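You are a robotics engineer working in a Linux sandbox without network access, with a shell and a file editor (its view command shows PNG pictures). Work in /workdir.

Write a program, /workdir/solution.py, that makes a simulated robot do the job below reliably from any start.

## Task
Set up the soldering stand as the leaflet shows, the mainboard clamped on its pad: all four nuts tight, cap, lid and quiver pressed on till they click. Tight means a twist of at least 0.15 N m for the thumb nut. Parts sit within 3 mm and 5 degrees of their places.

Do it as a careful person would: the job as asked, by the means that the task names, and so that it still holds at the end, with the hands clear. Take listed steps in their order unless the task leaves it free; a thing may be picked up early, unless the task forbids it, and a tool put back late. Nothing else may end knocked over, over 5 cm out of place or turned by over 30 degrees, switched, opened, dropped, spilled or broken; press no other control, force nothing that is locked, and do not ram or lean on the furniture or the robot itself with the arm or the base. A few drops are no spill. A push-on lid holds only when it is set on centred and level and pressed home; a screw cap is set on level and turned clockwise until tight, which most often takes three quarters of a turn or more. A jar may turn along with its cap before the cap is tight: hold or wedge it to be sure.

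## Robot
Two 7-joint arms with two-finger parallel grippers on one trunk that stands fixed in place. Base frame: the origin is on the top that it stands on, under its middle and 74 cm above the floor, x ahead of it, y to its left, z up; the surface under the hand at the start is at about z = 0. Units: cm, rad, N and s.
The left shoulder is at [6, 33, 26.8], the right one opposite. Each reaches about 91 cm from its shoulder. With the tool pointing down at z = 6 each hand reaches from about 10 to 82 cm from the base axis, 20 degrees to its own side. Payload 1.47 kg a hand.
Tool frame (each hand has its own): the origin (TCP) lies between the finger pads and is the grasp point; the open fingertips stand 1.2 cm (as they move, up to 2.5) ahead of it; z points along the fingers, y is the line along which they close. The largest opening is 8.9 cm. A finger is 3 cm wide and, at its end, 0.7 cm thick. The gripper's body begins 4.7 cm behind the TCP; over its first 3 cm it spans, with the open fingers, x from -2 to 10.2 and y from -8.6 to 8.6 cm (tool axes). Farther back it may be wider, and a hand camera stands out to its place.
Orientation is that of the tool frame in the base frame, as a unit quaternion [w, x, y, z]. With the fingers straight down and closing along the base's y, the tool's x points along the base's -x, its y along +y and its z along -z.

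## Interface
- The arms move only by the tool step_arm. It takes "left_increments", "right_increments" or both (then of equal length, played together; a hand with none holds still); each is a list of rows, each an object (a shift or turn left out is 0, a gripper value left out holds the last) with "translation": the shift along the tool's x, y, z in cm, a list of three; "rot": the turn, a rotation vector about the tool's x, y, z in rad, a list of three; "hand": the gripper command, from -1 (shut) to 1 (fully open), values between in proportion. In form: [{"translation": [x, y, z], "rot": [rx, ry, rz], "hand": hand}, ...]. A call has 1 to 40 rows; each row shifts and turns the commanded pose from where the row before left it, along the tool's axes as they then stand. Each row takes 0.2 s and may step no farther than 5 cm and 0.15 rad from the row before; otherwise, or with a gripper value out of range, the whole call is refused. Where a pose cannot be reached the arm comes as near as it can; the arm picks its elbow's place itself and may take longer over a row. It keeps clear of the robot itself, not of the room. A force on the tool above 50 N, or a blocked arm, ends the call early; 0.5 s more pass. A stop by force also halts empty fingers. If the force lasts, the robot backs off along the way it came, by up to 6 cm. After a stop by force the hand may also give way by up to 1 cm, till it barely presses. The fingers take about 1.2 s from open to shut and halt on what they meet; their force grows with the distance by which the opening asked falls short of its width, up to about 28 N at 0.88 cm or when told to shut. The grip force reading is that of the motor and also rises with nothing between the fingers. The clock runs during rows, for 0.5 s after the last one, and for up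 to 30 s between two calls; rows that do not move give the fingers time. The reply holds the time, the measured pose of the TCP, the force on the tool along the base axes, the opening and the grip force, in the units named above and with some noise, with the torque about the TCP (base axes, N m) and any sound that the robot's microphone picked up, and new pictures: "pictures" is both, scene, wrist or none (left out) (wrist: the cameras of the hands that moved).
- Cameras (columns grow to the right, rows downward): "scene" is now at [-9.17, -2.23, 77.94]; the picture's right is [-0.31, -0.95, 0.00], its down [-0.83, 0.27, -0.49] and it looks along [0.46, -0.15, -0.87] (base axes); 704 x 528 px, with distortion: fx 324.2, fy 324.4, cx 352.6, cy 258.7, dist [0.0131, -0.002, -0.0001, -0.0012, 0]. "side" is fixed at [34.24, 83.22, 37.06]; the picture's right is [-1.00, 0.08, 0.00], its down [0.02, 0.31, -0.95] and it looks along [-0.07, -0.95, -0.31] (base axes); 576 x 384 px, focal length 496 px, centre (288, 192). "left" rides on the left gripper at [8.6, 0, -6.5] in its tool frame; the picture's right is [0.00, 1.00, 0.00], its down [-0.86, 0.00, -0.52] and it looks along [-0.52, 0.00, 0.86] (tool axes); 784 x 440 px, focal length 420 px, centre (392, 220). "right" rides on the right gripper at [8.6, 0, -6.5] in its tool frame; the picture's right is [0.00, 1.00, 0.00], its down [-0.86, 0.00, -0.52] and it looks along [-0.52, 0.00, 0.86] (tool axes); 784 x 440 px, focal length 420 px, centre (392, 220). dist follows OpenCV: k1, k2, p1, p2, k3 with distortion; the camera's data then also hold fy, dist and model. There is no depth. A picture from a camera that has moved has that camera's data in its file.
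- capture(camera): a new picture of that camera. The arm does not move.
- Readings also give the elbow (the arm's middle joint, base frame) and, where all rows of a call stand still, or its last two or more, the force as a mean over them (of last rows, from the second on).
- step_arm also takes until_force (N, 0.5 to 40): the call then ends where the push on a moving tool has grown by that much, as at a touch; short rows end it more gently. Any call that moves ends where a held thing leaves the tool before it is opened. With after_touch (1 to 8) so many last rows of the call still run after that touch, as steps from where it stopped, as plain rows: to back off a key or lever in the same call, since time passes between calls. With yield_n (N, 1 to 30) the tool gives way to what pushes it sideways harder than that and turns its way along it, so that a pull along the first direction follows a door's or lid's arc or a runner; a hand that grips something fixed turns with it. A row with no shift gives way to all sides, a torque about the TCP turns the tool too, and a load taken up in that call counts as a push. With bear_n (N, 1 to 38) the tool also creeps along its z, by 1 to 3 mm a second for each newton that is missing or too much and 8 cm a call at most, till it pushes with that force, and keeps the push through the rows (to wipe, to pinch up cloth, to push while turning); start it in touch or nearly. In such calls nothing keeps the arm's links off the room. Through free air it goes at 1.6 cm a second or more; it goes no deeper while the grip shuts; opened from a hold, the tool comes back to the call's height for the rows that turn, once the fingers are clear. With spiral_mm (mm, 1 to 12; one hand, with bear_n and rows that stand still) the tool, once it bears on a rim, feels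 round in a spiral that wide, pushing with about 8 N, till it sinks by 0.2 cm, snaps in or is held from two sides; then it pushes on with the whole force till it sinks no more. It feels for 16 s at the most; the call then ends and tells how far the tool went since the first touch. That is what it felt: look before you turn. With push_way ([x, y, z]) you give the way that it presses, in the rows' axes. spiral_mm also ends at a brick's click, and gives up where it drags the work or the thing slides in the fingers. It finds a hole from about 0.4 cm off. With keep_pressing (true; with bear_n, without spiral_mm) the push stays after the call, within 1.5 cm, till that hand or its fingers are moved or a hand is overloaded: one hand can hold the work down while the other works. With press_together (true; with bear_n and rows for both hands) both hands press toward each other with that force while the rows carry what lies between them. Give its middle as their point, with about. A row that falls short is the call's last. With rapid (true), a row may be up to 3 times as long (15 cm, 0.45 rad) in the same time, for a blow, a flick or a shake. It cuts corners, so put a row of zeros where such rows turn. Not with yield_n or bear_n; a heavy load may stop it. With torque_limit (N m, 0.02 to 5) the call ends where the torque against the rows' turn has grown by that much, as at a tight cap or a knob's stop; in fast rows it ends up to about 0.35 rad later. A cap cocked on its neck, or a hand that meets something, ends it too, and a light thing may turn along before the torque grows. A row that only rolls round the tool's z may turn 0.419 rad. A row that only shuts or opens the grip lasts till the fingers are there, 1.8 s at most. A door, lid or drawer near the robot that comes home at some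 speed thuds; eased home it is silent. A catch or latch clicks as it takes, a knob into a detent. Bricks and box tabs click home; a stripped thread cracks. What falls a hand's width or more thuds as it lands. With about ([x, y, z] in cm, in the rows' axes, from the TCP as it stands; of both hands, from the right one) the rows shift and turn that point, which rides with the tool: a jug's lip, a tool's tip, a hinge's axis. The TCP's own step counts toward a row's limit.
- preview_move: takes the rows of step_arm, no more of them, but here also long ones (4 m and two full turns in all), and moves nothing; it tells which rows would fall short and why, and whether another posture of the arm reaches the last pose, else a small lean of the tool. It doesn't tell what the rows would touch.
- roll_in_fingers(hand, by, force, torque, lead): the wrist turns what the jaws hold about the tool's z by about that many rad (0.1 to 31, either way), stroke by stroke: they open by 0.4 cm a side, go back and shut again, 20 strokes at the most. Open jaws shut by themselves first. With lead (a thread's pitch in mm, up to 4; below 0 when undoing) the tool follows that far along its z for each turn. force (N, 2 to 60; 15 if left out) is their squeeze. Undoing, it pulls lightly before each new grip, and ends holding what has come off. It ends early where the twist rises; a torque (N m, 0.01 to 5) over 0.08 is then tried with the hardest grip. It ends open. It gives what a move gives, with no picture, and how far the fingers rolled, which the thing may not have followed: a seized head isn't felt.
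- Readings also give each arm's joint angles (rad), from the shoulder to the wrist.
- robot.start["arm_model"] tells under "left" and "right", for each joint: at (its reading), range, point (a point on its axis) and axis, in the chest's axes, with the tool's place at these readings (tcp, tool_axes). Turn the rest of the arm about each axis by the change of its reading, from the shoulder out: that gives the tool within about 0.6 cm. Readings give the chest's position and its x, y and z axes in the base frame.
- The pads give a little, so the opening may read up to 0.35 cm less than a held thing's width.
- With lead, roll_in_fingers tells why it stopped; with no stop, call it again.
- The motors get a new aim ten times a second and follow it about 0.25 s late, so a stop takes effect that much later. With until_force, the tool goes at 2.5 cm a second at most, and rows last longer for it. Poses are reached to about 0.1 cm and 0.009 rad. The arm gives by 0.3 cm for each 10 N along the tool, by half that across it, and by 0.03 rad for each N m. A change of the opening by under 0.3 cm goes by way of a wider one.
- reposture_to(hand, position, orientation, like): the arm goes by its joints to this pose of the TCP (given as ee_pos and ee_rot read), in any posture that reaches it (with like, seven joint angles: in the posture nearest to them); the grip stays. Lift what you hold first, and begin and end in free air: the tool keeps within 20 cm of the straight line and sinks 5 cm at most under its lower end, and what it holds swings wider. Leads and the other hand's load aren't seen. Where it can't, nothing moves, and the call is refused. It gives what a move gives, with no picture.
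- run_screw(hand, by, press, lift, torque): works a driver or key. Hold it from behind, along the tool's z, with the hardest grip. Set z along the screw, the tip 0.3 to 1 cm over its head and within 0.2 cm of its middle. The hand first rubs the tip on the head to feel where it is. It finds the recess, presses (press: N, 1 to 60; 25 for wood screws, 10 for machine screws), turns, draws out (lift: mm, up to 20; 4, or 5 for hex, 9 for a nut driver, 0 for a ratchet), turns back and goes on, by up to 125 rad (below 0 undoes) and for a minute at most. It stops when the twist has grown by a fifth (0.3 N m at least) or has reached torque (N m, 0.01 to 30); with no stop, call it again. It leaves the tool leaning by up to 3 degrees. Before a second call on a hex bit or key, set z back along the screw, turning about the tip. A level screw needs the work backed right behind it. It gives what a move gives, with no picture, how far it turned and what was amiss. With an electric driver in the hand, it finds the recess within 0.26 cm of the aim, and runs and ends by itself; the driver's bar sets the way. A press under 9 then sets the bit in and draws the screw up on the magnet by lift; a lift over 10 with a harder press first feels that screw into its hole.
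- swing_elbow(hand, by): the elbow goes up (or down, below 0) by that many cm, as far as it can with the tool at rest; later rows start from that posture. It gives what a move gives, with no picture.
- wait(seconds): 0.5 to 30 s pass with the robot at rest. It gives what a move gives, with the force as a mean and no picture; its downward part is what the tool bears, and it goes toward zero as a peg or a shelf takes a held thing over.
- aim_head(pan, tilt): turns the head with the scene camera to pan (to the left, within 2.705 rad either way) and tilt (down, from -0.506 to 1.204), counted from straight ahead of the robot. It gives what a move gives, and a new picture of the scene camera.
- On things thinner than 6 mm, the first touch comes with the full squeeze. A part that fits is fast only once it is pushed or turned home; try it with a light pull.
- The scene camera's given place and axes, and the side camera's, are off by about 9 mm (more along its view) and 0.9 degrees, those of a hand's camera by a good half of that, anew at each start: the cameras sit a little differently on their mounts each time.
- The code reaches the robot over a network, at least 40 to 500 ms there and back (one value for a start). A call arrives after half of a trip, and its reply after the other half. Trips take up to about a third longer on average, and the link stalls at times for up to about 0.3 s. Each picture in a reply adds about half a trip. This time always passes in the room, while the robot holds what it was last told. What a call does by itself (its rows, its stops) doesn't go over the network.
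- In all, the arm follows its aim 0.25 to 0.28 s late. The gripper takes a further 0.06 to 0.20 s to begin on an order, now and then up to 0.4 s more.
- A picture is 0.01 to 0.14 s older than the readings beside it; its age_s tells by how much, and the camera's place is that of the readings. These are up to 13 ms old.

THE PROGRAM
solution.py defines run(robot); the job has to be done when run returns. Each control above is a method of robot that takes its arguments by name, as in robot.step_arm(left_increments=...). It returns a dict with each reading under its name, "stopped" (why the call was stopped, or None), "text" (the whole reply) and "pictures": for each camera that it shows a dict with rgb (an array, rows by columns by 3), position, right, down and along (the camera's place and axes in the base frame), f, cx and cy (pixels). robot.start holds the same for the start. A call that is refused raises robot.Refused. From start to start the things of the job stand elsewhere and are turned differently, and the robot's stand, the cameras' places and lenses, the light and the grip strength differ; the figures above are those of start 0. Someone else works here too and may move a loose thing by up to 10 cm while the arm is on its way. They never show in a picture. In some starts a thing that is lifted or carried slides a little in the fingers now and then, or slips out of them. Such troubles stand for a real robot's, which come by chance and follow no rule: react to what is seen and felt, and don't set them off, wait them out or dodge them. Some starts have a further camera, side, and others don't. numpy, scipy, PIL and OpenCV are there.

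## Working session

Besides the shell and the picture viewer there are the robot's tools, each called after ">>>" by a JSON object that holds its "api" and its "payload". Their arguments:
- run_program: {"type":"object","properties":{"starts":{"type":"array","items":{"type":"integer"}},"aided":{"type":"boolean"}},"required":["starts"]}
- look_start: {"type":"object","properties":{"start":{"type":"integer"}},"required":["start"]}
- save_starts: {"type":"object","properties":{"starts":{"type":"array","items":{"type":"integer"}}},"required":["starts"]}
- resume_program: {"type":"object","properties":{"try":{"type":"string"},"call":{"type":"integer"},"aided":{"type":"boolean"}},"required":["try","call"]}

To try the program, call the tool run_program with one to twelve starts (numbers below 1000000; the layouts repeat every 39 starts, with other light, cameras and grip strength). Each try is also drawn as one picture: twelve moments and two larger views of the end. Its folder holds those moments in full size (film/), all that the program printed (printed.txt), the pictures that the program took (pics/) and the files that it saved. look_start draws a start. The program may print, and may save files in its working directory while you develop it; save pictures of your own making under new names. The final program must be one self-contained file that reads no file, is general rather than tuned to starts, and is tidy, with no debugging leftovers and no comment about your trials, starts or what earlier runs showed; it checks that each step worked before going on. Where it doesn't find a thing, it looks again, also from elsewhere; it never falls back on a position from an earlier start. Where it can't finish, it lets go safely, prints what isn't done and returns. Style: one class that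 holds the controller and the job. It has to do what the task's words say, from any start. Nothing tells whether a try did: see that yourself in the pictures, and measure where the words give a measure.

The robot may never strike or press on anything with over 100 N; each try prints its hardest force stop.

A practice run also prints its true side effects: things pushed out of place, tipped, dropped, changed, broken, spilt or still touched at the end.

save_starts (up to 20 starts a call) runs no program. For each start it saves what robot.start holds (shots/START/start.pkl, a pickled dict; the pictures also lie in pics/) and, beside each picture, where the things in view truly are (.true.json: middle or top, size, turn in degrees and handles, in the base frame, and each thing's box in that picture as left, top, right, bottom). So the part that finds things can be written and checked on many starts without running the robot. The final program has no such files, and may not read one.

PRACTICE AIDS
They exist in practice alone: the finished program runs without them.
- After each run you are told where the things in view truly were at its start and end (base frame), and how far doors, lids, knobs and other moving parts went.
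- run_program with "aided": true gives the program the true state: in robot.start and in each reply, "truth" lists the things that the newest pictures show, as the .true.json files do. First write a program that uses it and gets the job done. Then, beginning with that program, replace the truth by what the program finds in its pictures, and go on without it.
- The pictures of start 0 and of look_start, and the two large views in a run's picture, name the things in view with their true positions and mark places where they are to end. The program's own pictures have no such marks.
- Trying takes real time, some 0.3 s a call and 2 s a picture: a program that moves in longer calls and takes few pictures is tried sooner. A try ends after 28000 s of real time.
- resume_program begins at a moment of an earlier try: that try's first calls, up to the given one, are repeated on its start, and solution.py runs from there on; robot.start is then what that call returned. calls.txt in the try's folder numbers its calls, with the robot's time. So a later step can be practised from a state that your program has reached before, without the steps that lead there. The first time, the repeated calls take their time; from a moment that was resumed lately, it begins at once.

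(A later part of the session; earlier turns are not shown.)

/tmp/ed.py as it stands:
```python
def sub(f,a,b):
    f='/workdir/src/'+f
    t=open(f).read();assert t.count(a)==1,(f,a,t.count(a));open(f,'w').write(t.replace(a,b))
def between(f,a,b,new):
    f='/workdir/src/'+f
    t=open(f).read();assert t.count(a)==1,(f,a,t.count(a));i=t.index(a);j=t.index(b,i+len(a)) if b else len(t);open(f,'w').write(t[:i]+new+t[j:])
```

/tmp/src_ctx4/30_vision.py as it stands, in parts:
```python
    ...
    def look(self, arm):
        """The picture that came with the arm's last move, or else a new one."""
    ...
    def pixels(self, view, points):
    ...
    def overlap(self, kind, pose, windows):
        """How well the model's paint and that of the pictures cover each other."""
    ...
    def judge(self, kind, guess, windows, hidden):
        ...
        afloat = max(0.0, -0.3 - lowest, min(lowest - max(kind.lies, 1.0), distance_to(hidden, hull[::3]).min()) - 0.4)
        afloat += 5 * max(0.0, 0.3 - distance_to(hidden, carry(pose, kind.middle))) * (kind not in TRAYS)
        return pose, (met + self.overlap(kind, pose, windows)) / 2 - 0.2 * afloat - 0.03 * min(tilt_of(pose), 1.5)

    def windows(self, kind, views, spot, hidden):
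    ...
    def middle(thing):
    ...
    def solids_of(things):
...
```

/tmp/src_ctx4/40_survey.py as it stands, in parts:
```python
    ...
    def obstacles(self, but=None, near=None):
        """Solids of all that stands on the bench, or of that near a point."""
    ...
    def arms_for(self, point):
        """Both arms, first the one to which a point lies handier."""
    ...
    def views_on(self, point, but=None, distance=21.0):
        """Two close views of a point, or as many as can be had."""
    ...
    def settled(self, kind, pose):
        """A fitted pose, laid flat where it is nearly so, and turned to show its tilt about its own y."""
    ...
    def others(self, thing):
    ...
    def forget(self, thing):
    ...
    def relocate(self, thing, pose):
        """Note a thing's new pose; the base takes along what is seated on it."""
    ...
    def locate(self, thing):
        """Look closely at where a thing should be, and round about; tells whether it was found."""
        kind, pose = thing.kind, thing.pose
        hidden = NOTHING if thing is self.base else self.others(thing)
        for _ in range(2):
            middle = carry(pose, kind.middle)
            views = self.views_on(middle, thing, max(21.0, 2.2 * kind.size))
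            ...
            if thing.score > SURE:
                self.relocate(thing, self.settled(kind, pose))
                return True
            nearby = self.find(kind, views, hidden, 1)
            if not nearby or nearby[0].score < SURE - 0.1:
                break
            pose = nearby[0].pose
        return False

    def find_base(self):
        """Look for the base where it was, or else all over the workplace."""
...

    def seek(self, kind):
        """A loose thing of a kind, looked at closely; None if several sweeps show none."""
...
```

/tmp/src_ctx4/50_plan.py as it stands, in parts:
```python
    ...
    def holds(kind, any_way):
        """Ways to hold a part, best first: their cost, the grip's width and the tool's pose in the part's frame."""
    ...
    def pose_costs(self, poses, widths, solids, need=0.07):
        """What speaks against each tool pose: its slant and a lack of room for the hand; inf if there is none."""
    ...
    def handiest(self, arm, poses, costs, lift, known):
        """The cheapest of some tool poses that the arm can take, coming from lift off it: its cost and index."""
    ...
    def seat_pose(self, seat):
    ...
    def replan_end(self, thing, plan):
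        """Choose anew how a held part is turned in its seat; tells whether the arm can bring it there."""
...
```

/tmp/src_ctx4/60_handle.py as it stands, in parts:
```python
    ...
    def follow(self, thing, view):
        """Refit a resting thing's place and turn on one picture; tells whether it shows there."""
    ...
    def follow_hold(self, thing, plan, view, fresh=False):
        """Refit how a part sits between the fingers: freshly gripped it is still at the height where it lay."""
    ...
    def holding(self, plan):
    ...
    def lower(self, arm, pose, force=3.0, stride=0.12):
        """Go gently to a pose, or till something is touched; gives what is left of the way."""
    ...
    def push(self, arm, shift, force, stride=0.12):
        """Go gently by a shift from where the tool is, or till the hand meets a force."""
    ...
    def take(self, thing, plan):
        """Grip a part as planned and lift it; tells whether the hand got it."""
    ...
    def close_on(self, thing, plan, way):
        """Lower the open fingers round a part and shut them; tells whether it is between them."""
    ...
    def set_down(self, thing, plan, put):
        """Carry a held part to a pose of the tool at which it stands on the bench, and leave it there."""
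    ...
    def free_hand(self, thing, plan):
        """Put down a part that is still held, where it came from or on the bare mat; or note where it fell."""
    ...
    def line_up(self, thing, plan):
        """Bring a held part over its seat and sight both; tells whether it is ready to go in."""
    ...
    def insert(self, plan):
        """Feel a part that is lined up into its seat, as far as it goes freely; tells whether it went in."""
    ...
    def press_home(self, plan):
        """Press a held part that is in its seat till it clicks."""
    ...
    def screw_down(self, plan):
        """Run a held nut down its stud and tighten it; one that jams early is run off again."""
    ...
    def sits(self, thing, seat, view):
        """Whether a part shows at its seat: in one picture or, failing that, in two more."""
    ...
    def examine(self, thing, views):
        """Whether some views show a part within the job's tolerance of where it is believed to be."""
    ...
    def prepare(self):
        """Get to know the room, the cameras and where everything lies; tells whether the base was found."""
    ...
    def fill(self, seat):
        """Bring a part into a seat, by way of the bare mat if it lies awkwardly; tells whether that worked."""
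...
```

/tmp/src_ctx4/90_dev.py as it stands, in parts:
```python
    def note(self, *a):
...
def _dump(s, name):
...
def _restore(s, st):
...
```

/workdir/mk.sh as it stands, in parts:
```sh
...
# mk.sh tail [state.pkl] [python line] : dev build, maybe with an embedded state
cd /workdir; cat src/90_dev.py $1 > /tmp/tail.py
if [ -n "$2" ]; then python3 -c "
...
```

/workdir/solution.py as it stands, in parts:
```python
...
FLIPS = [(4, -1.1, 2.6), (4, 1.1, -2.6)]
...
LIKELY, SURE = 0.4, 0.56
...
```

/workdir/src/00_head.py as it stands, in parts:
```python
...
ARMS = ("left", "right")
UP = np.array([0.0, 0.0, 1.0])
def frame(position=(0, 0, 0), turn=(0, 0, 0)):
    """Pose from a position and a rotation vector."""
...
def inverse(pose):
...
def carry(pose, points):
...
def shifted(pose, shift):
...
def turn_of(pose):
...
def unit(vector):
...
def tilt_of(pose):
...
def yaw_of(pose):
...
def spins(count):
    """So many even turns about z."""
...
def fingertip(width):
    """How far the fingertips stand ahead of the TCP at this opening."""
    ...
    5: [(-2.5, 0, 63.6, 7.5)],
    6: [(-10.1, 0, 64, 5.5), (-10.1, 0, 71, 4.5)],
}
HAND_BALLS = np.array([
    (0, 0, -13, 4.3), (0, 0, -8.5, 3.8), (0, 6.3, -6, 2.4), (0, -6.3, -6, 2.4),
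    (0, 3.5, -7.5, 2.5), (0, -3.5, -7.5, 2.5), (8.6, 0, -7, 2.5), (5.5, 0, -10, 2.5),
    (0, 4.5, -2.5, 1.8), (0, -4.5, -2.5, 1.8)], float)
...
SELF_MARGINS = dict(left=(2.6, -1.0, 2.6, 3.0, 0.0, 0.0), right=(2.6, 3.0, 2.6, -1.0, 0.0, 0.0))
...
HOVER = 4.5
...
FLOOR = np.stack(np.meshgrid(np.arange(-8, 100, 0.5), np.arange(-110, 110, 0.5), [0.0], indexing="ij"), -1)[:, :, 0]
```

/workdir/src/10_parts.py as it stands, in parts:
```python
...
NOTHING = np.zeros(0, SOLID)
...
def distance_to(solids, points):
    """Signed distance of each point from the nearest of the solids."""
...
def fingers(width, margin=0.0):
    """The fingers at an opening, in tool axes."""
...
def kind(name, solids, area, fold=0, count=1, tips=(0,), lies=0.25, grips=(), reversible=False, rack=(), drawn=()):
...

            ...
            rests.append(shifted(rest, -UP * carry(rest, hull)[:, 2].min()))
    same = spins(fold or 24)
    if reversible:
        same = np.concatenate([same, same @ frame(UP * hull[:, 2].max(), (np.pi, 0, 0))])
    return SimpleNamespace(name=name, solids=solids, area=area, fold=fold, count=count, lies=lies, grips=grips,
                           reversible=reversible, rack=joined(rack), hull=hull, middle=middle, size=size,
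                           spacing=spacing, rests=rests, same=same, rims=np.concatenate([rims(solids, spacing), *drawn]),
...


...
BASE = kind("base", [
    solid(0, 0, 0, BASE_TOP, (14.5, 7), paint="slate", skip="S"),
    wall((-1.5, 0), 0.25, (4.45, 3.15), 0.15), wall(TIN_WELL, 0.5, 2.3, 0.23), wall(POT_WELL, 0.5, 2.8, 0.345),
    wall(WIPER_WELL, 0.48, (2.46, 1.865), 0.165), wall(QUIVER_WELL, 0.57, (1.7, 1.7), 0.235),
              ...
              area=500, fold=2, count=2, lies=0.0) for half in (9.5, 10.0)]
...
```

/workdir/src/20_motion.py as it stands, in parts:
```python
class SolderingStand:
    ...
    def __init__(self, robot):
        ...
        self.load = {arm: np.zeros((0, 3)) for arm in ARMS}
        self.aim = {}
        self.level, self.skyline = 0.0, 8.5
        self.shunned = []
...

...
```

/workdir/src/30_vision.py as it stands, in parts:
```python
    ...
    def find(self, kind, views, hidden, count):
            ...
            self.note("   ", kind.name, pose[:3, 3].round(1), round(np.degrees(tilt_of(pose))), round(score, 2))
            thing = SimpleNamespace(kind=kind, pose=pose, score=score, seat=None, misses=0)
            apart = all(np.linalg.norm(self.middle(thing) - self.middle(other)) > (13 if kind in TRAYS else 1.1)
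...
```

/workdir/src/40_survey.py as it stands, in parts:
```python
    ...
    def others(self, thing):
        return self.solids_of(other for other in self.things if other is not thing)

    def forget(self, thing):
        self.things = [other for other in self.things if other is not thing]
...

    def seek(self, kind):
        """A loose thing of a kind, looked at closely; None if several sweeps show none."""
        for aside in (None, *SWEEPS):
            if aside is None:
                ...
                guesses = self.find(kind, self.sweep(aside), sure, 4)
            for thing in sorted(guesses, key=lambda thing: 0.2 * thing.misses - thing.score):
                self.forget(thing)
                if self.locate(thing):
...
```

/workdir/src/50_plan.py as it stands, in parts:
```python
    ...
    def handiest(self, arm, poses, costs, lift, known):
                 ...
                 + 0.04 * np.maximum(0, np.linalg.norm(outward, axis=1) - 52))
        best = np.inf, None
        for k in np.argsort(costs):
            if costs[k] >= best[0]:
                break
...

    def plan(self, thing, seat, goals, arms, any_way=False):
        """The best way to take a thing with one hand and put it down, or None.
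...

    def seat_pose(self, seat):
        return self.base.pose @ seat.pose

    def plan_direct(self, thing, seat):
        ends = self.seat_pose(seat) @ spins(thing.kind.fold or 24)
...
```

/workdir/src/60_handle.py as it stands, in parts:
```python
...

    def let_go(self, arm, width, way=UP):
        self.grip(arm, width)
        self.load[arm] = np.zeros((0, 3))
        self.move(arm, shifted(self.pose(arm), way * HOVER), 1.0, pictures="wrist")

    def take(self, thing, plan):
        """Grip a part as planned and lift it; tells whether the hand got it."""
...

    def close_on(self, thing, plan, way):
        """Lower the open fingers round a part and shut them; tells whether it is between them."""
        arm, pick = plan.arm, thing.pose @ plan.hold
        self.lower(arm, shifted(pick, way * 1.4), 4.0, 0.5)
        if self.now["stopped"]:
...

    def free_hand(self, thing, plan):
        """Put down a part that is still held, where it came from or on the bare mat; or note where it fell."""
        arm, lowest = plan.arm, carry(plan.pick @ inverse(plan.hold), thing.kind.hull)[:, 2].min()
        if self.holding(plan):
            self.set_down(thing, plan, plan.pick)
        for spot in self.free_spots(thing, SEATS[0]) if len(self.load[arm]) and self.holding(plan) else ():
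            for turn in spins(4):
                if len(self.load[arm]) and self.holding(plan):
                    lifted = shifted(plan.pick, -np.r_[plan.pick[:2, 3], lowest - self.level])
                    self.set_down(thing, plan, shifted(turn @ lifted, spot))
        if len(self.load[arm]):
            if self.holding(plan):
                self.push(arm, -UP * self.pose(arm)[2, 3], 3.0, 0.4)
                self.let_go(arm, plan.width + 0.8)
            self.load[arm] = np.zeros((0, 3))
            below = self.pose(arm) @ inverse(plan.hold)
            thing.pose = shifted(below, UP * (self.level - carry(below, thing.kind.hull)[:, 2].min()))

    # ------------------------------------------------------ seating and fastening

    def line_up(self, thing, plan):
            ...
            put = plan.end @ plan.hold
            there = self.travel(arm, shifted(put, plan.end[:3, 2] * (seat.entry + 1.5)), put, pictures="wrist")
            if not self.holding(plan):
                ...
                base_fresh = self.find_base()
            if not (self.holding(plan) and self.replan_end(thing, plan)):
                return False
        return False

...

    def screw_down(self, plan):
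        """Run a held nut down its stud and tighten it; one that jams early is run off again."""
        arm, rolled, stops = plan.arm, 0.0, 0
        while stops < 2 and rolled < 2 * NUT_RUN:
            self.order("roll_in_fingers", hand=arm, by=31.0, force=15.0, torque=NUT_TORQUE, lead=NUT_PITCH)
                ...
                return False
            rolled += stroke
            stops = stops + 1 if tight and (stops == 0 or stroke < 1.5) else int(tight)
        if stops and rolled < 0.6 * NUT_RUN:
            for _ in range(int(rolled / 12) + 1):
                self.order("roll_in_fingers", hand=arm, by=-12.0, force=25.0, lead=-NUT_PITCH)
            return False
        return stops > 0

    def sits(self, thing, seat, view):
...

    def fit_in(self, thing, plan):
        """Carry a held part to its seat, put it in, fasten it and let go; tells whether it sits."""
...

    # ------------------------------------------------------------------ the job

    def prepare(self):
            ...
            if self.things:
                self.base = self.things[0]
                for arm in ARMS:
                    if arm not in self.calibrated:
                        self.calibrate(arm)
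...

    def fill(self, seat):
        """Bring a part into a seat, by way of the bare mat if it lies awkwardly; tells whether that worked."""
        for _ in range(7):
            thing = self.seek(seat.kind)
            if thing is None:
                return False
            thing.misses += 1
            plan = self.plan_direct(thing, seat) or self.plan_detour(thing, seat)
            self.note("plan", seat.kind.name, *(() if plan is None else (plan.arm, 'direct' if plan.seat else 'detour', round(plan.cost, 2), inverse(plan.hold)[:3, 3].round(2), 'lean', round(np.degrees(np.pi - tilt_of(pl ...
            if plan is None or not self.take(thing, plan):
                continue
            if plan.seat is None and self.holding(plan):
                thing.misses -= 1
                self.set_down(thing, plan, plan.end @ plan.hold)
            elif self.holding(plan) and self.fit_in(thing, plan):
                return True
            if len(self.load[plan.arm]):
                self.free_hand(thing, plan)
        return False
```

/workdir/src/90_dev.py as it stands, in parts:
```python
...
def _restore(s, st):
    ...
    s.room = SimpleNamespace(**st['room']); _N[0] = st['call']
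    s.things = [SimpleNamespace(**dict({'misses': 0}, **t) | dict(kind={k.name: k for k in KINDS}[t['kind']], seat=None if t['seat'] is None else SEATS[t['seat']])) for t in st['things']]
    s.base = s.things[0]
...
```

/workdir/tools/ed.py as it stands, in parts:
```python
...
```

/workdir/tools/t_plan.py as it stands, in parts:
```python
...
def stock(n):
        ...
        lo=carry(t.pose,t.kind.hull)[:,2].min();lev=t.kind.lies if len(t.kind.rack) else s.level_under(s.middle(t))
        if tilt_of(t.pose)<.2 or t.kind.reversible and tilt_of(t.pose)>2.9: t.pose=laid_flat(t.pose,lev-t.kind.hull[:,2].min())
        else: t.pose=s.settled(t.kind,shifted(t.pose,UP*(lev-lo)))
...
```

```bash
cd /workdir/tools; python3 - <<'E'
from ed import *
sub('00_head.py','''    6: [(-10.1, 0, 64, 5.5), (-10.1, 0, 71, 4.5)],
''','')
sub('00_head.py','''    (0, 0, -13, 4.3), (0, 0, -8.5, 3.8),''','''    (0, 0, -24.3, 5.5), (0, 0, -17.3, 4.5), (0, 0, -13, 4.3), (0, 0, -8.5, 3.8),
   ''')
sub('20_motion.py','''        self.aim = {}
        self.level,''','''        self.held = None
        self.aim = {}
        self.level,''')
sub('40_survey.py','if other is not thing)\n\n    def forget','if other is not thing and other is not self.held)\n\n    def forget')
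sub('50_plan.py','''        best = np.inf, None
        for k in np.argsort(costs):
''','''        balls = HAND_BALLS[:, :3] @ poses[:, :3, :3].transpose(0, 2, 1) + poses[:, None, :3, 3]
        gaps = np.minimum(self.column_gap(balls, SELF_MARGINS[arm]), self.room_gap(balls)) - HAND_BALLS[:, 3]
        costs[gaps.min(1) < 0.6] = np.inf
        best = np.inf, None
        for k in np.argsort(costs):
''')
between('50_plan.py','    def plan(self','    def seat_pose','''    def put_costs(self, thing, seat, puts, width, need=0.07):
        """As pose_costs, for letting go of a thing in a seat or, with none, on the mat."""
        lifted = frame(UP * (seat.drop if seat else 0.2)) @ puts
        return self.pose_costs(lifted, (width, width + 0.8), self.obstacles(thing, puts[0, :3, 3]), need)

    def lead_in(self, seat):
        """From where a part ends to where it is sighted before it goes there."""
        return UP * HOVER if seat is None else self.seat_pose(seat)[:3, 2] * (seat.entry + 1.5)

    def plan(self, thing, seat, goals, arms, any_way=False):
        """The best way to take a thing with one hand and put it down, or None.

        goals gives the poses it may end in, and their costs, for an arm and a way to hold it.
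        """
        kind, best, known = thing.kind, None, {}
        starts = thing.pose @ kind.same
        here = self.obstacles(thing, self.middle(thing))
        for cost, width, hold in self.holds(kind, any_way):
            if best and cost >= best.cost - 0.3:
                break
            picks = starts @ hold
            openings = [(self.pose_costs(picks, (width, width + play), here) + 0.5 * (1.4 - play), width + play)
                        for play in (1.4, 0.7)]
            pick_costs = np.min([costs for costs, _ in openings], axis=0)
            for rank, arm in enumerate(arms):
                least, limit = cost + 0.1 * rank, best.cost if best else np.inf
                if least + pick_costs.min() >= limit:
                    continue
                pick_cost, i = self.handiest(arm, picks, pick_costs, UP * HOVER, known)
                if least + pick_cost >= limit:
                    continue
                for ends, extra in goals(arm, hold):
                    costs = extra + self.put_costs(thing, seat, ends @ hold, width)
                    put_cost, j = self.handiest(arm, ends @ hold, costs, self.lead_in(seat), known)
                    if least + pick_cost + put_cost < limit:
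                        best = SimpleNamespace(cost=least + pick_cost + put_cost, arm=arm, seat=seat, width=width,
                                               opening=min(openings, key=lambda entry: entry[0][i])[1],
                                               start=starts[i], hold=hold, end=ends[j])
                        break
        return best

''')
between('50_plan.py','    def plan_direct',None,'''    def seat_poses(self, seat):
        return self.seat_pose(seat) @ spins(seat.kind.fold or 24)

    def hands_for(self, thing):
        return [arm for arm in self.arms_for(self.middle(thing)) if arm in self.calibrated]

    def plan_direct(self, thing, seat):
        return self.plan(thing, seat, lambda arm, hold: [(self.seat_poses(seat), 0.0)], self.hands_for(thing))

    def best_end(self, thing, seat, arm, width, hold, need=0.07):
        """The cost of bringing a part, held in some way, into its seat, and how it is then turned."""
        ends = self.seat_poses(seat)
        costs = self.put_costs(thing, seat, ends @ hold, width, need)
        cost, best = self.handiest(arm, ends @ hold, costs, self.lead_in(seat), {})
        return cost, None if best is None else ends[best]

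    def server(self, thing, seat):
        """The arm that can best put a part into its seat."""
        return min(self.hands_for(thing), key=lambda arm: min(
            cost + self.best_end(thing, seat, arm, width, hold)[0] for cost, width, hold in self.holds(thing.kind, False)[:12]))

    def free_spots(self, thing, arms):
        """Bare places on the mat that some arms reach with ease, best first."""
        room = np.minimum(ndimage.distance_transform_edt(self.mat) * 0.5,
                          distance_to(self.obstacles(thing), FLOOR))[::2, ::2].ravel()
        spots = FLOOR[::2, ::2].reshape(-1, 3)
        spans = np.array([np.linalg.norm(spots[:, :2] - self.chains[arm].points[0, :2], axis=1) for arm in arms])
        costs = np.maximum(0, np.abs(spans - 44) - 8).sum(0) + 5 * np.maximum(0, spans - 62).sum(0)
        costs += 4 * np.maximum(0, thing.kind.size + 5.5 - room) + 0.05 * np.linalg.norm(spots - self.middle(thing), axis=1)
        costs += 3 * np.maximum(0, 16 - np.minimum(self.room_gap(spots), self.column_gap(spots)))
        costs[(room < thing.kind.size + 1.2) | (spots[:, 0] < 12)] = np.inf
        kept = []
        for k in np.argsort(costs)[:1500]:
            if np.isfinite(costs[k]) and all(np.linalg.norm(spots[k] - spot) > 7 for spot in kept):
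                kept.append(spots[k] + self.level * UP)
        return kept[:3]

    def plan_detour(self, thing, seat):
        """A way to stand a thing on the bare mat or, failing that, to lay it there on its side or as it lies."""
        kind, server = thing.kind, self.server(thing, seat)
        spots = {arm: self.free_spots(thing, (arm, server)) for arm in self.calibrated}

        def tipped(tilts):
            return lambda hold: [(frame(turn=np.radians(tilt) * hold[:3, 1]), cost) for tilt, cost in tilts]

        def goals(attitudes, arm, hold):
            rests, costs = zip(*attitudes(hold))
            rests = [shifted(rest, -np.r_[carry(rest, kind.middle)[:2], carry(rest, kind.hull)[:, 2].min()]) for rest in rests]
            return [(np.concatenate([frame(spot) @ spins(12) @ rest for rest in rests]), np.repeat(costs, 12))
                    for spot in spots[arm]]

        upright = tipped([(tilt, abs(tilt) / 12) for tilt in (0, 10, -10, 20, -20) + (30, -30) * (kind is SPACER)])
        first = tipped([(90, 0.0), (-90, 0.0)]) if kind is IRON or tilt_of(thing.pose) > 2.0 else upright
        for attitudes in (first, lambda hold: [(thing.pose @ same, 0.0) for same in kind.same[::4]]):
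            plan = self.plan(thing, None, lambda arm, hold: goals(attitudes, arm, hold), self.hands_for(thing), True)
            if plan:
                return plan
        return None
''')
sub('60_handle.py','''        self.grip(arm, width)
        self.load[arm] = np.zeros((0, 3))
''','''        self.grip(arm, width)
        self.unload(arm)
''')
sub('60_handle.py','''    def let_go(self''','''    def unload(self, arm):
        self.load[arm], self.held = np.zeros((0, 3)), None

    def let_go(self''')
between('60_handle.py','    def take(self','    def close_on','''    def seize(self, thing, plan):
        """Grip a part as planned; tells whether it is between the fingers."""
        arm, thing.pose = plan.arm, plan.start
        pick = thing.pose @ plan.hold
        plan.way = unit(UP - pick[:3, 1] * pick[2, 1])
        if not self.travel(arm, shifted(pick, plan.way * HOVER), pick):
            return False
        self.grip(arm, plan.opening, pictures="wrist")
        if not self.follow(thing, self.look(arm)):
            return False
        if not self.close_on(thing, plan):
            self.shunned.append((arm, pick))
            self.let_go(arm, plan.opening, plan.way)
            return False
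        view = self.look(arm)
        hand = inverse(view.tool) @ thing.pose
        gripped = UP * carry(plan.hold, UP * fingertip(plan.width))[2]
        plan.hold = inverse(shifted(hand, (0, -carry(hand, gripped)[1], 0)))
        self.follow_hold(thing, plan, view, fresh=True)
        thing.pose, plan.pick = view.tool @ inverse(plan.hold), self.pose(arm)
        self.load[arm], self.held = carry(inverse(plan.hold), thing.kind.hull[::7]), thing
        return True

    def lift(self, plan):
        """Lift a gripped part, or let it be if it resists; tells whether it came."""
        arm = plan.arm
        self.lower(arm, shifted(plan.pick, plan.way * HOVER), 9.0, 0.45)
        if self.now["stopped"] and self.holding(plan) and (self.pose(arm) - plan.pick)[2, 3] < HOVER - 1:
            self.lower(arm, plan.pick)
            self.let_go(arm, plan.opening, plan.way)
            return False
        return self.holding(plan)

''')
sub('60_handle.py','''    def close_on(self, thing, plan, way):''','''    def close_on(self, thing, plan):''')
sub('60_handle.py','''        arm, pick = plan.arm, thing.pose @ plan.hold
        self.lower(arm, shifted(pick, way * 1.4)''','''        arm, way, pick = plan.arm, plan.way, thing.pose @ plan.hold
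        self.lower(arm, shifted(pick, way * 1.4)''')
between('60_handle.py','    def free_hand','    # ------------------------------------------------------ seating','''    def free_hand(self, thing, plan):
        """Put down a part that is still held, where it came from or on the bare mat; or note where it fell."""
        arm, lowest = plan.arm, carry(plan.pick @ inverse(plan.hold), thing.kind.hull)[:, 2].min()
        lowered = shifted(plan.pick, -np.r_[plan.pick[:2, 3], lowest])
        for put in [plan.pick] + [shifted(turn @ lowered, spot) for spot in self.free_spots(thing, [arm]) for turn in spins(4)]:
            if self.held and self.holding(plan):
                self.set_down(thing, plan, put)
        if self.held and self.holding(plan):
            self.push(arm, -UP * self.pose(arm)[2, 3], 3.0, 0.4)
            self.let_go(arm, plan.width + 0.8)
        elif not self.held:
            return
        self.unload(arm)
        below = self.pose(arm) @ inverse(plan.hold)
        thing.pose = shifted(below, UP * (self.level - carry(below, thing.kind.hull)[:, 2].min()))

''')
sub('60_handle.py','shifted(put, plan.end[:3, 2] * (seat.entry + 1.5)), put, pictures','shifted(put, self.lead_in(seat)), put, pictures')
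sub('60_handle.py','''            if not (self.holding(plan) and self.replan_end(thing, plan)):
                return False
''','''            plan.end = self.best_end(thing, seat, arm, plan.width, plan.hold, -0.15)[1]
            if plan.end is None or not self.holding(plan):
                return False
''')
sub('60_handle.py','''    def screw_down(self, plan):
        """Run a held nut down its stud and tighten it; one that jams early is run off again."""
        arm, rolled, stops = plan.arm, 0.0, 0
''','''    def screw_down(self, thing, plan):
        """Run a held nut down its stud and tighten it; one that jams early is run off again."""
        arm, rolled, stops = plan.arm, 0.0, 0
''')
sub('60_handle.py','''            rolled += stroke
''','''            rolled, thing.rolled = rolled + stroke, thing.rolled + stroke
''')
sub('60_handle.py','''        if stops and rolled < 0.6 * NUT_RUN:
            for _ in range(int(rolled / 12) + 1):
''','''        if stops and thing.rolled < 0.6 * NUT_RUN:
            for _ in range(int(thing.rolled / 12) + 1):
''')
sub('60_handle.py','''lead=-NUT_PITCH)
            return False
''','''lead=-NUT_PITCH)
            thing.rolled = 0.0
            return False
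''')
between('60_handle.py','    def fit_in','    # ------------------------------------------------------------------ the job','''    def bring_in(self, thing, plan):
        """Carry a held part to its seat and put it in; tells whether it went in."""
        for _ in range(3):
            if not self.line_up(thing, plan):
                return False
            if self.insert(plan):
                return True
            if not self.holding(plan):
                return False
            self.lower(plan.arm, shifted(plan.end @ plan.hold, self.lead_in(plan.seat)), 9.0, 0.4)
        return False

    def finish(self, thing, plan):
        """Fasten a held part that is in its seat, and let go; tells whether it sits."""
        arm, seat = plan.arm, plan.seat
        thing.fast = self.press_home(plan) if seat.fix == "click" else self.screw_down(thing, plan) if seat.fix else False
        if thing.kind is IRON:
            self.skyline = 19.5
        self.let_go(arm, plan.width + 0.8, -self.pose(arm)[:3, 2] if thing.kind is IRON else UP)
        thing.pose = plan.end
        return self.sits(thing, seat, self.look(arm)) and (thing.fast or not seat.fix)

    def off_seat(self, thing, seat):
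        """How far a part's middle is beside and above its seat, and by what angle it is turned from it."""
        offs = inverse(self.seat_pose(seat)) @ thing.pose @ thing.kind.same
        turns = [np.linalg.norm(turn_of(off)) if thing.kind.fold else tilt_of(off) for off in offs]
        shift = carry(offs[np.argmin(turns)], thing.kind.middle) - thing.kind.middle
        return np.linalg.norm(shift[:2]), shift[2], min(turns)

''')
between('60_handle.py','    def fill(self',None,'''    def fill(self, seat):
        """Bring a part into a seat, by way of the bare mat if it lies awkwardly; tells whether that worked."""
        for _ in range(8):
            thing = self.seek(seat)
            if thing is None:
                return False
            if self.attempt(thing, seat):
                turn = yaw_of(inverse(self.seat_pose(seat)) @ thing.pose)
                thing.pose, thing.seat = self.seat_pose(seat) @ frame(turn=UP * turn), seat
                return True
        return False

    def attempt(self, thing, seat):
        """Take the next step with a part that has just been found; tells whether it now sits in its seat."""
        beside, above, turned = self.off_seat(thing, seat)
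        if np.hypot(beside, above) < 0.27 and turned < 0.08 and (thing.fast or not seat.fix):
            return True
        entered = seat.fix and beside < 0.3 and above < seat.entry + 0.1 and turned < 0.12
        thing.misses += 1
        plan = self.plan_direct(thing, seat) or (None if entered else self.plan_detour(thing, seat))
        self.note("plan", seat.kind.name, *(() if plan is None else (plan.arm, 'direct' if plan.seat else 'detour', round(plan.cost, 2), inverse(plan.hold)[:3, 3].round(2), 'lean', round(np.degrees(np.pi - tilt_of(plan.hold))), 'slants', [round(np.degrees(np.pi - tilt_of(p @ plan.hold))) for p in (plan.start, plan.end)], 'to', plan.end[:3, 3].round(1), round(np.degrees(tilt_of(plan.end))), 'entered' * bool(entered))))
        if plan is None or not self.seize(thing, plan):
            return False
        self.sounds = []
        if entered:
            plan.end = self.seat_pose(seat) @ frame(turn=UP * yaw_of(inverse(self.seat_pose(seat)) @ thing.pose))
            return self.finish(thing, plan)
        if self.lift(plan):
            if plan.seat is None:
                thing.misses -= 1
                self.set_down(thing, plan, plan.end @ plan.hold)
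            elif self.bring_in(thing, plan):
                return self.finish(thing, plan)
        self.free_hand(thing, plan)
        return False

    def inspect(self):
        """Look over the stand; a part that does not show in its seat counts as loose again."""
        views = self.views_on(self.middle(self.base), self.base, 27.0)
        for thing in [thing for thing in self.things if thing.seat and thing.kind not in (PAD, SPACER)]:
            pose = inverse(self.base.pose) @ thing.pose
            if not self.examine(thing, views):
                thing.pose = self.base.pose @ pose
                if not self.examine(thing, self.views_on(self.middle(thing), thing)):
                    thing.seat = None

    def empty_seats(self):
        return [seat for seat in SEATS if not any(thing.seat is seat for thing in self.things)]

    def work(self):
        """Do the whole job, in the leaflet's order, and tell what is left undone."""
        if self.prepare() and all(self.fill(seat) for seat in SEATS):
            self.inspect()
            all(self.fill(seat) for seat in self.empty_seats())
        for arm in ARMS:
            self.park(arm)
        undone = [seat.kind.name for seat in self.empty_seats()]
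        print("Not done: " + ", ".join(undone) if undone else "The stand is set up.")
''')
sub('30_vision.py','seat=None, misses=0)','seat=None, misses=0, fast=False, rolled=0.0)')
sub('40_survey.py','''    def seek(self, kind):
        """A loose thing of a kind, looked at closely; None if several sweeps show none."""
        for aside''','''    def seek(self, seat):
        """A loose part for a seat, looked at closely; None if several sweeps show none."""
        kind, place = seat.kind, self.seat_pose(seat)[:3, 3]
        for aside''')
sub('40_survey.py','key=lambda thing: 0.2 * thing.misses - thing.score):','''key=lambda thing: 0.2 * thing.misses - thing.score
                                - 9 * (np.linalg.norm(thing.pose[:3, 3] - place) < kind.size + 2)):''')
sub('90_dev.py',"dict({'misses': 0}, **t)","dict({'misses': 0, 'fast': False, 'rolled': 0.}, **t)")
E
cd ..; cat > ex4.py <<'E'
def run(robot):
    s=SolderingStand(robot);k=0
    try:
        if 'STATE' in globals(): _restore(s,_pickle.loads(_zlib.decompress(_b64.b64decode(STATE))))
        elif not s.prepare(): s.note('NO BASE');return
        failed=[]
        for k,seat in enumerate(SEATS):
            if any(t.seat is seat for t in s.things) or k<globals().get('FIRST',0): continue
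            if k>globals().get('LAST',99): break
            if 8<=k<12 and any(2<=j<8 for j in failed): continue
            _dump(s,f'state{k}.pkl'); s.tag=f'{k} {seat.kind.name}'; s.note('=====',s.tag)
            if not s.fill(seat): s.note('FAILED',s.tag); failed.append(k)
            if len(failed)>2: break
        _dump(s,f'state{k+1}.pkl')
        s.tag='inspect';s.note('===== inspect');s.inspect()
        for a in ARMS: s.park(a)
        s.note('RESULT undone',[x.kind.name for x in s.empty_seats()],'failed',failed)
    finally: print(' '*3000)
E
./mk.sh ex4.py; cd tools; sed -i 's/if tilt_of(t.pose)<.2 or/if t.kind is TIN or tilt_of(t.pose)<.2 or/' t_plan.py; (timeout 550 python3 t_plan.py 28 27 20 8 13 15 > /tmp/p1.txt 2>&1 &) ; timeout 550 python3 t_plan.py 21 7 30 25 29 32 > /tmp/p2.txt 2>&1; sleep 10; cat /tmp/p1.txt /tmp/p2.txt | grep -v "c[12]\.[0-9] sl.* [0-4]s$"
```

```text
28 [ 23. -23.] -90 25s 
   spacer@[40. -4.] t0 l c4.7 sl[40, 40] DETOUR off[-1.5  0.   2.6] to[47. 14.] tilt0 7s
   spacer@[24. -5.] t88 l c3.9 sl[68, 10] DETOUR off[-0.9  0.   2.7] to[47. 14.] tilt10 10s
   spacer@[20.  6.] t88 l c4.3 sl[68, 20] 0s
   wiper@[ 36. -15.] t0 NONE 4s
27 [34.  7.] -90 7s 
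20 [ 28. -37.] -90 18s 
   spacer@[ 15. -33.] t0 r c2.6 sl[20, 20] DETOUR off[0.9 0.  2.9] to[ 12. -84.] tilt0 11s
   spacer@[ 24. -13.] t83 NONE 5s
8 [ 36. -26.] -87 8s 
   nut@[ 20. -34.] t28 r c1.6 sl[8, 10] DETOUR off[0.4 0.  2.6] to[ 15. -68.] tilt10 5s
13 [33. -2.] -90 10s 
   spacer@[52. 23.] t87 l c5.3 sl[3, 70] DETOUR off[-1.7  0.   2.4] to[20.  0.] tilt20 4s
   iron@[ 30. -40.] t90 r c3.3 sl[15, 50] 0s
15 [32.  8.] -87 8s 
   nut@[48. 45.] t40 l c1.6 sl[20, 20] DETOUR off[-0.3  0.   2.9] to[57. 47.] tilt0 6s
21 [32.  8.] 91 14s 
   quiver@[ 18. -27.] t80 r c3.5 sl[30, 30] DETOUR off[-2.   0.   0.7] to[ 12. -13.] tilt80 6s
   quiver@[ 12. -12.] t80 l c6.1 sl[10, 70] DETOUR off[-2.2  0.   2.1] to[38. 53.] tilt20 6s
   iron@[ 31. -29.] t90 r c3.6 sl[15, 51] 0s
7 [ 29. -22.] 0 6s 
   nut@[55. -3.] t0 r c0.8 sl[0, 0] DETOUR off[-0.7  0.   2.7] to[ 22. -72.] tilt0 3s
30 [27. -7.] -90 5s 
   nut@[ 7. 20.] t0 l c0.6 sl[0, 0] DETOUR off[-0.7  0.   2.7] to[12. 15.] tilt0 2s
   cap@[ 17. -32.] t0 r c3.1 sl[20, 20] 0s
   iron@[ 29. -42.] t90 r c3.3 sl[15, 50] 0s
25 [29. -6.] 10 35s 
   nut@[29. 11.] t40 l c1.6 sl[20, 20] DETOUR off[-0.3  0.   2.9] to[23.  6.] tilt0 32s
29 [28.  6.] -90 7s 
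   nut@[14. 26.] t0 l c1.3 sl[10, 10] DETOUR off[0.1 0.  2.9] to[ 17. -15.] tilt0 5s
32 [ 33. -32.] -90 14s 
   spacer@[51.  3.] t87 l c6.2 sl[15, 70] DETOUR off[-1.3  0.   2.4] to[34. 11.] tilt20 4s
   spacer@[ 32. -15.] t89 r c4.1 sl[71, 10] DETOUR off[-0.9  0.   2.7] to[ 30. -75.] tilt10 8s
```

```bash
cd /workdir/tools; cat > t_a.py <<'E'
from t_plan import *
s=stock(28);_,V=survey(28)
t=[t for t in s.things if t.kind is WIPER][0];print(t.pose,t.score)
for o in s.things:
    if np.linalg.norm(s.middle(o)-s.middle(t))<16: print(o.kind.name,s.middle(o),round(o.score,2),np.degrees(yaw_of(o.pose)).round())
print(s.trays['pose'][:,:3,3],s.racks['pose'][:,:3,3])
v=min(V,key=lambda v:np.linalg.norm(s.pixels(v,s.middle(t))-v.centre))
cv2.imwrite('/workdir/view/a.png',cv2.resize(overlay(s,v,[(o.kind,o.pose,NOTHING) for o in s.things]),None,fx=1.5,fy=1.5))
E
python3 t_a.py
```

```text
[[ -0.16  -0.99   0.    35.96]
 [  0.99  -0.16   0.   -15.48]
 [  0.     0.     1.     0.  ]
 [  0.     0.     0.     1.  ]] 0.8896894147882892
base [ 22.63 -23.05   0.5 ] 0.55 -90.0
wiper [ 35.96 -15.48   0.65] 0.89 99.0
pot [ 35.74 -15.36   2.05] 0.64 0.0
spacer [37.44 -7.36  0.52] 0.77 -0.0
spacer [39.58 -3.82  0.52] 0.7 1.0
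[[ 26.71   5.79   0.  ]
 [ 26.92 -53.32   0.  ]] [[17.34  0.63  0.61]
 [33.85  3.95  0.83]
 [33.65  8.14  1.03]
 [38.56  4.16  0.64]
 [38.42  8.36  0.65]]
```

View /workdir/view/a.png

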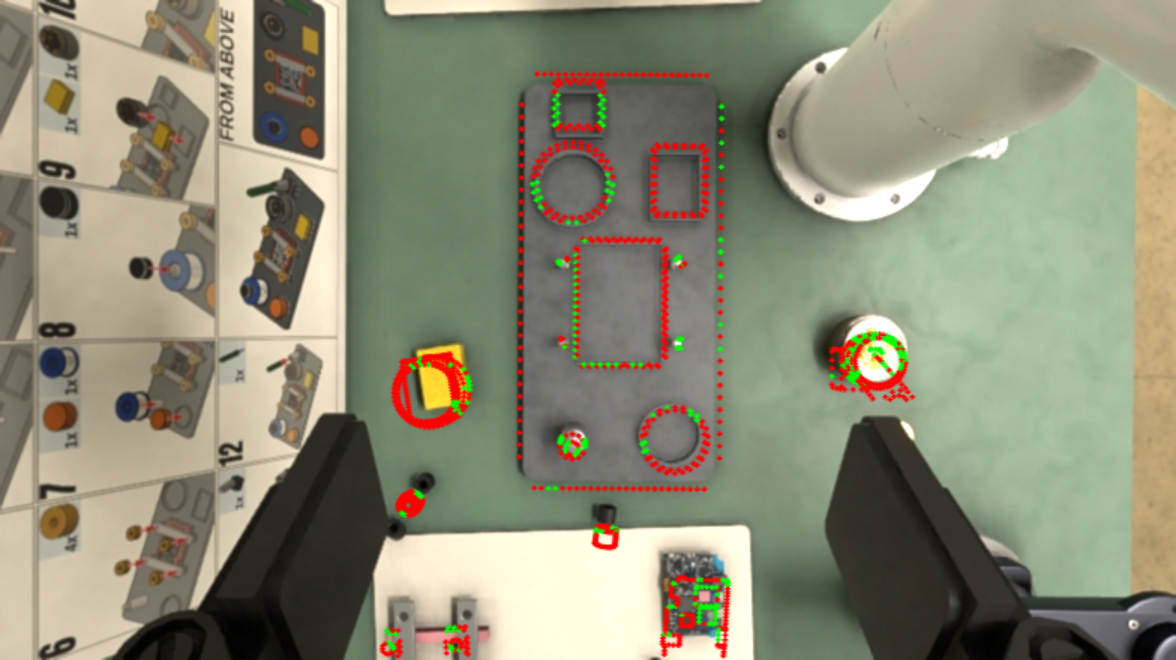

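```bash
cd /workdir/tools; python3 - <<'E'
from ed import *
sub('10_parts.py','''    same = spins(fold or 24)
''','''    bulky = [one for k, one in enumerate(solids) if k == 0 or (one["height"] > 0.3 and one["half"].min() > 0.5)]
    cores = np.array([carry(one["pose"], spins(8)[:, :3, 0] * [*np.maximum(0.6 * one["half"], (one["half"] + one["hole"]) / 2), 0]
                            + UP * one["height"] / 2) for one in bulky])
    same = spins(fold or 24)
''')
sub('10_parts.py','hull=hull, middle=middle, size=size,','hull=hull, cores=cores, middle=middle, size=size,')
sub('30_vision.py','''        afloat += 5 * max(0.0, 0.3 - distance_to(hidden, carry(pose, kind.middle))) * (kind not in TRAYS)
        return pose, (met + self.overlap(kind, pose, windows)) / 2 - 0.2 * afloat - 0.03 * min(tilt_of(pose), 1.5)
''','''        sunk = (distance_to(hidden, carry(pose, kind.cores)) < -0.05).mean(1).max() * (kind not in TRAYS)
        doubt = 0.2 * afloat + 0.6 * sunk + 0.03 * min(tilt_of(pose), 1.5)
        return pose, (met + self.overlap(kind, pose, windows)) / 2 - doubt
''')
sub('40_survey.py','''        hidden = NOTHING if thing is self.base else self.others(thing)
        for _ in range(2):
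''','''        hidden = NOTHING if thing is self.base else self.solids_of(
            other for other in self.things if other is not thing and (other.seen or other.score > max(SURE, thing.score)))
        for _ in range(2):
''')
sub('40_survey.py','''                self.relocate(thing, self.settled(kind, pose))
                return True
''','''                self.relocate(thing, self.settled(kind, pose))
                thing.seen, own = True, self.solids_of([thing])
                self.things = [other for other in self.things if other.seen
                               or (distance_to(own, carry(other.pose, other.kind.cores)) < 0).mean(1).max() < 0.2]
                return True
''')
sub('40_survey.py','''    def find_base(self):''','''    def check_neighbours(self, thing):
        """Look closely at what seems to be in a thing's way, and forget what is not there."""
        for other in list(self.things):
            near = np.linalg.norm(self.middle(other) - self.middle(thing)) < thing.kind.size + other.kind.size + 5
            if near and other is not thing and other is not self.base and not other.seat and not self.locate(other):
                self.forget(other)

    def find_base(self):''')
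sub('30_vision.py','seat=None, misses=0,','seat=None, seen=False, misses=0,')
sub('90_dev.py',"dict({'misses': 0,","dict({'misses': 0, 'seen': t['seat'] is not None or t['kind'] == 'base',")
sub('60_handle.py','''        if plan is None or not self.seize(thing, plan):
''','''        if plan is None:
            self.check_neighbours(thing)
        if plan is None or not self.seize(thing, plan):
''')
sub('60_handle.py','''                self.base = self.things[0]
''','''                self.base = self.things[0]
                self.base.seen = True
''')
E
cd ..; ./mk.sh ex4.py
cd tools; rm stock_*.pkl; sed -i 's/if t.kind is TIN or /if /' t_plan.py; (timeout 550 python3 t_plan.py 28 20 > /tmp/p1.txt 2>&1 &) ; timeout 550 python3 t_plan.py 30 32 > /tmp/p2.txt 2>&1; sleep 10; cat /tmp/p1.txt /tmp/p2.txt | grep -v "c[12]\.[0-9] sl.* [0-4]s$"; python3 -m pyflakes ../solution.py 2>&1 | head
```

```text
28 [ 23. -23.] -90 39s 
   spacer@[40. -4.] t0 l c4.7 sl[40, 40] DETOUR off[-1.5  0.   2.6] to[47. 14.] tilt0 6s
   spacer@[24. -5.] t88 l c3.9 sl[68, 10] DETOUR off[-0.9  0.   2.7] to[47. 14.] tilt10 9s
   spacer@[20.  6.] t88 l c4.3 sl[68, 20] 0s
   nut@[  2. -11.] t0 NONE 12s
   tin@[  4. -18.] t90 NONE 4s
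   cap@[  7. -17.] t92 NONE 6s
30 [27. -7.] -90 20s 
   nut@[ 7. 20.] t0 l c0.6 sl[0, 0] DETOUR off[-0.7  0.   2.7] to[12. 15.] tilt0 1s
   tin@[41.  6.] t87 l c2.7 sl[17, 70] DETOUR off[-1.9  0.   2.2] to[54. 32.] tilt0 16s
   cap@[ 17. -32.] t0 r c3.1 sl[20, 20] 0s
   iron@[ 29. -42.] t90 r c3.3 sl[15, 50] 0s
32 [ 33. -32.] -90 21s 
   spacer@[51.  3.] t87 l c6.2 sl[15, 70] DETOUR off[-1.3  0.   2.4] to[34. 11.] tilt20 4s
   spacer@[ 32. -15.] t89 r c4.1 sl[71, 10] DETOUR off[-0.9  0.   2.7] to[ 30. -75.] tilt10 8s
   tin@[ 15. -51.] t89 r c2.5 sl[69, 20] DETOUR off[0.4 0.  2.9] to[ 12. -74.] tilt0 7s
python3.13: No module named pyflakes
```

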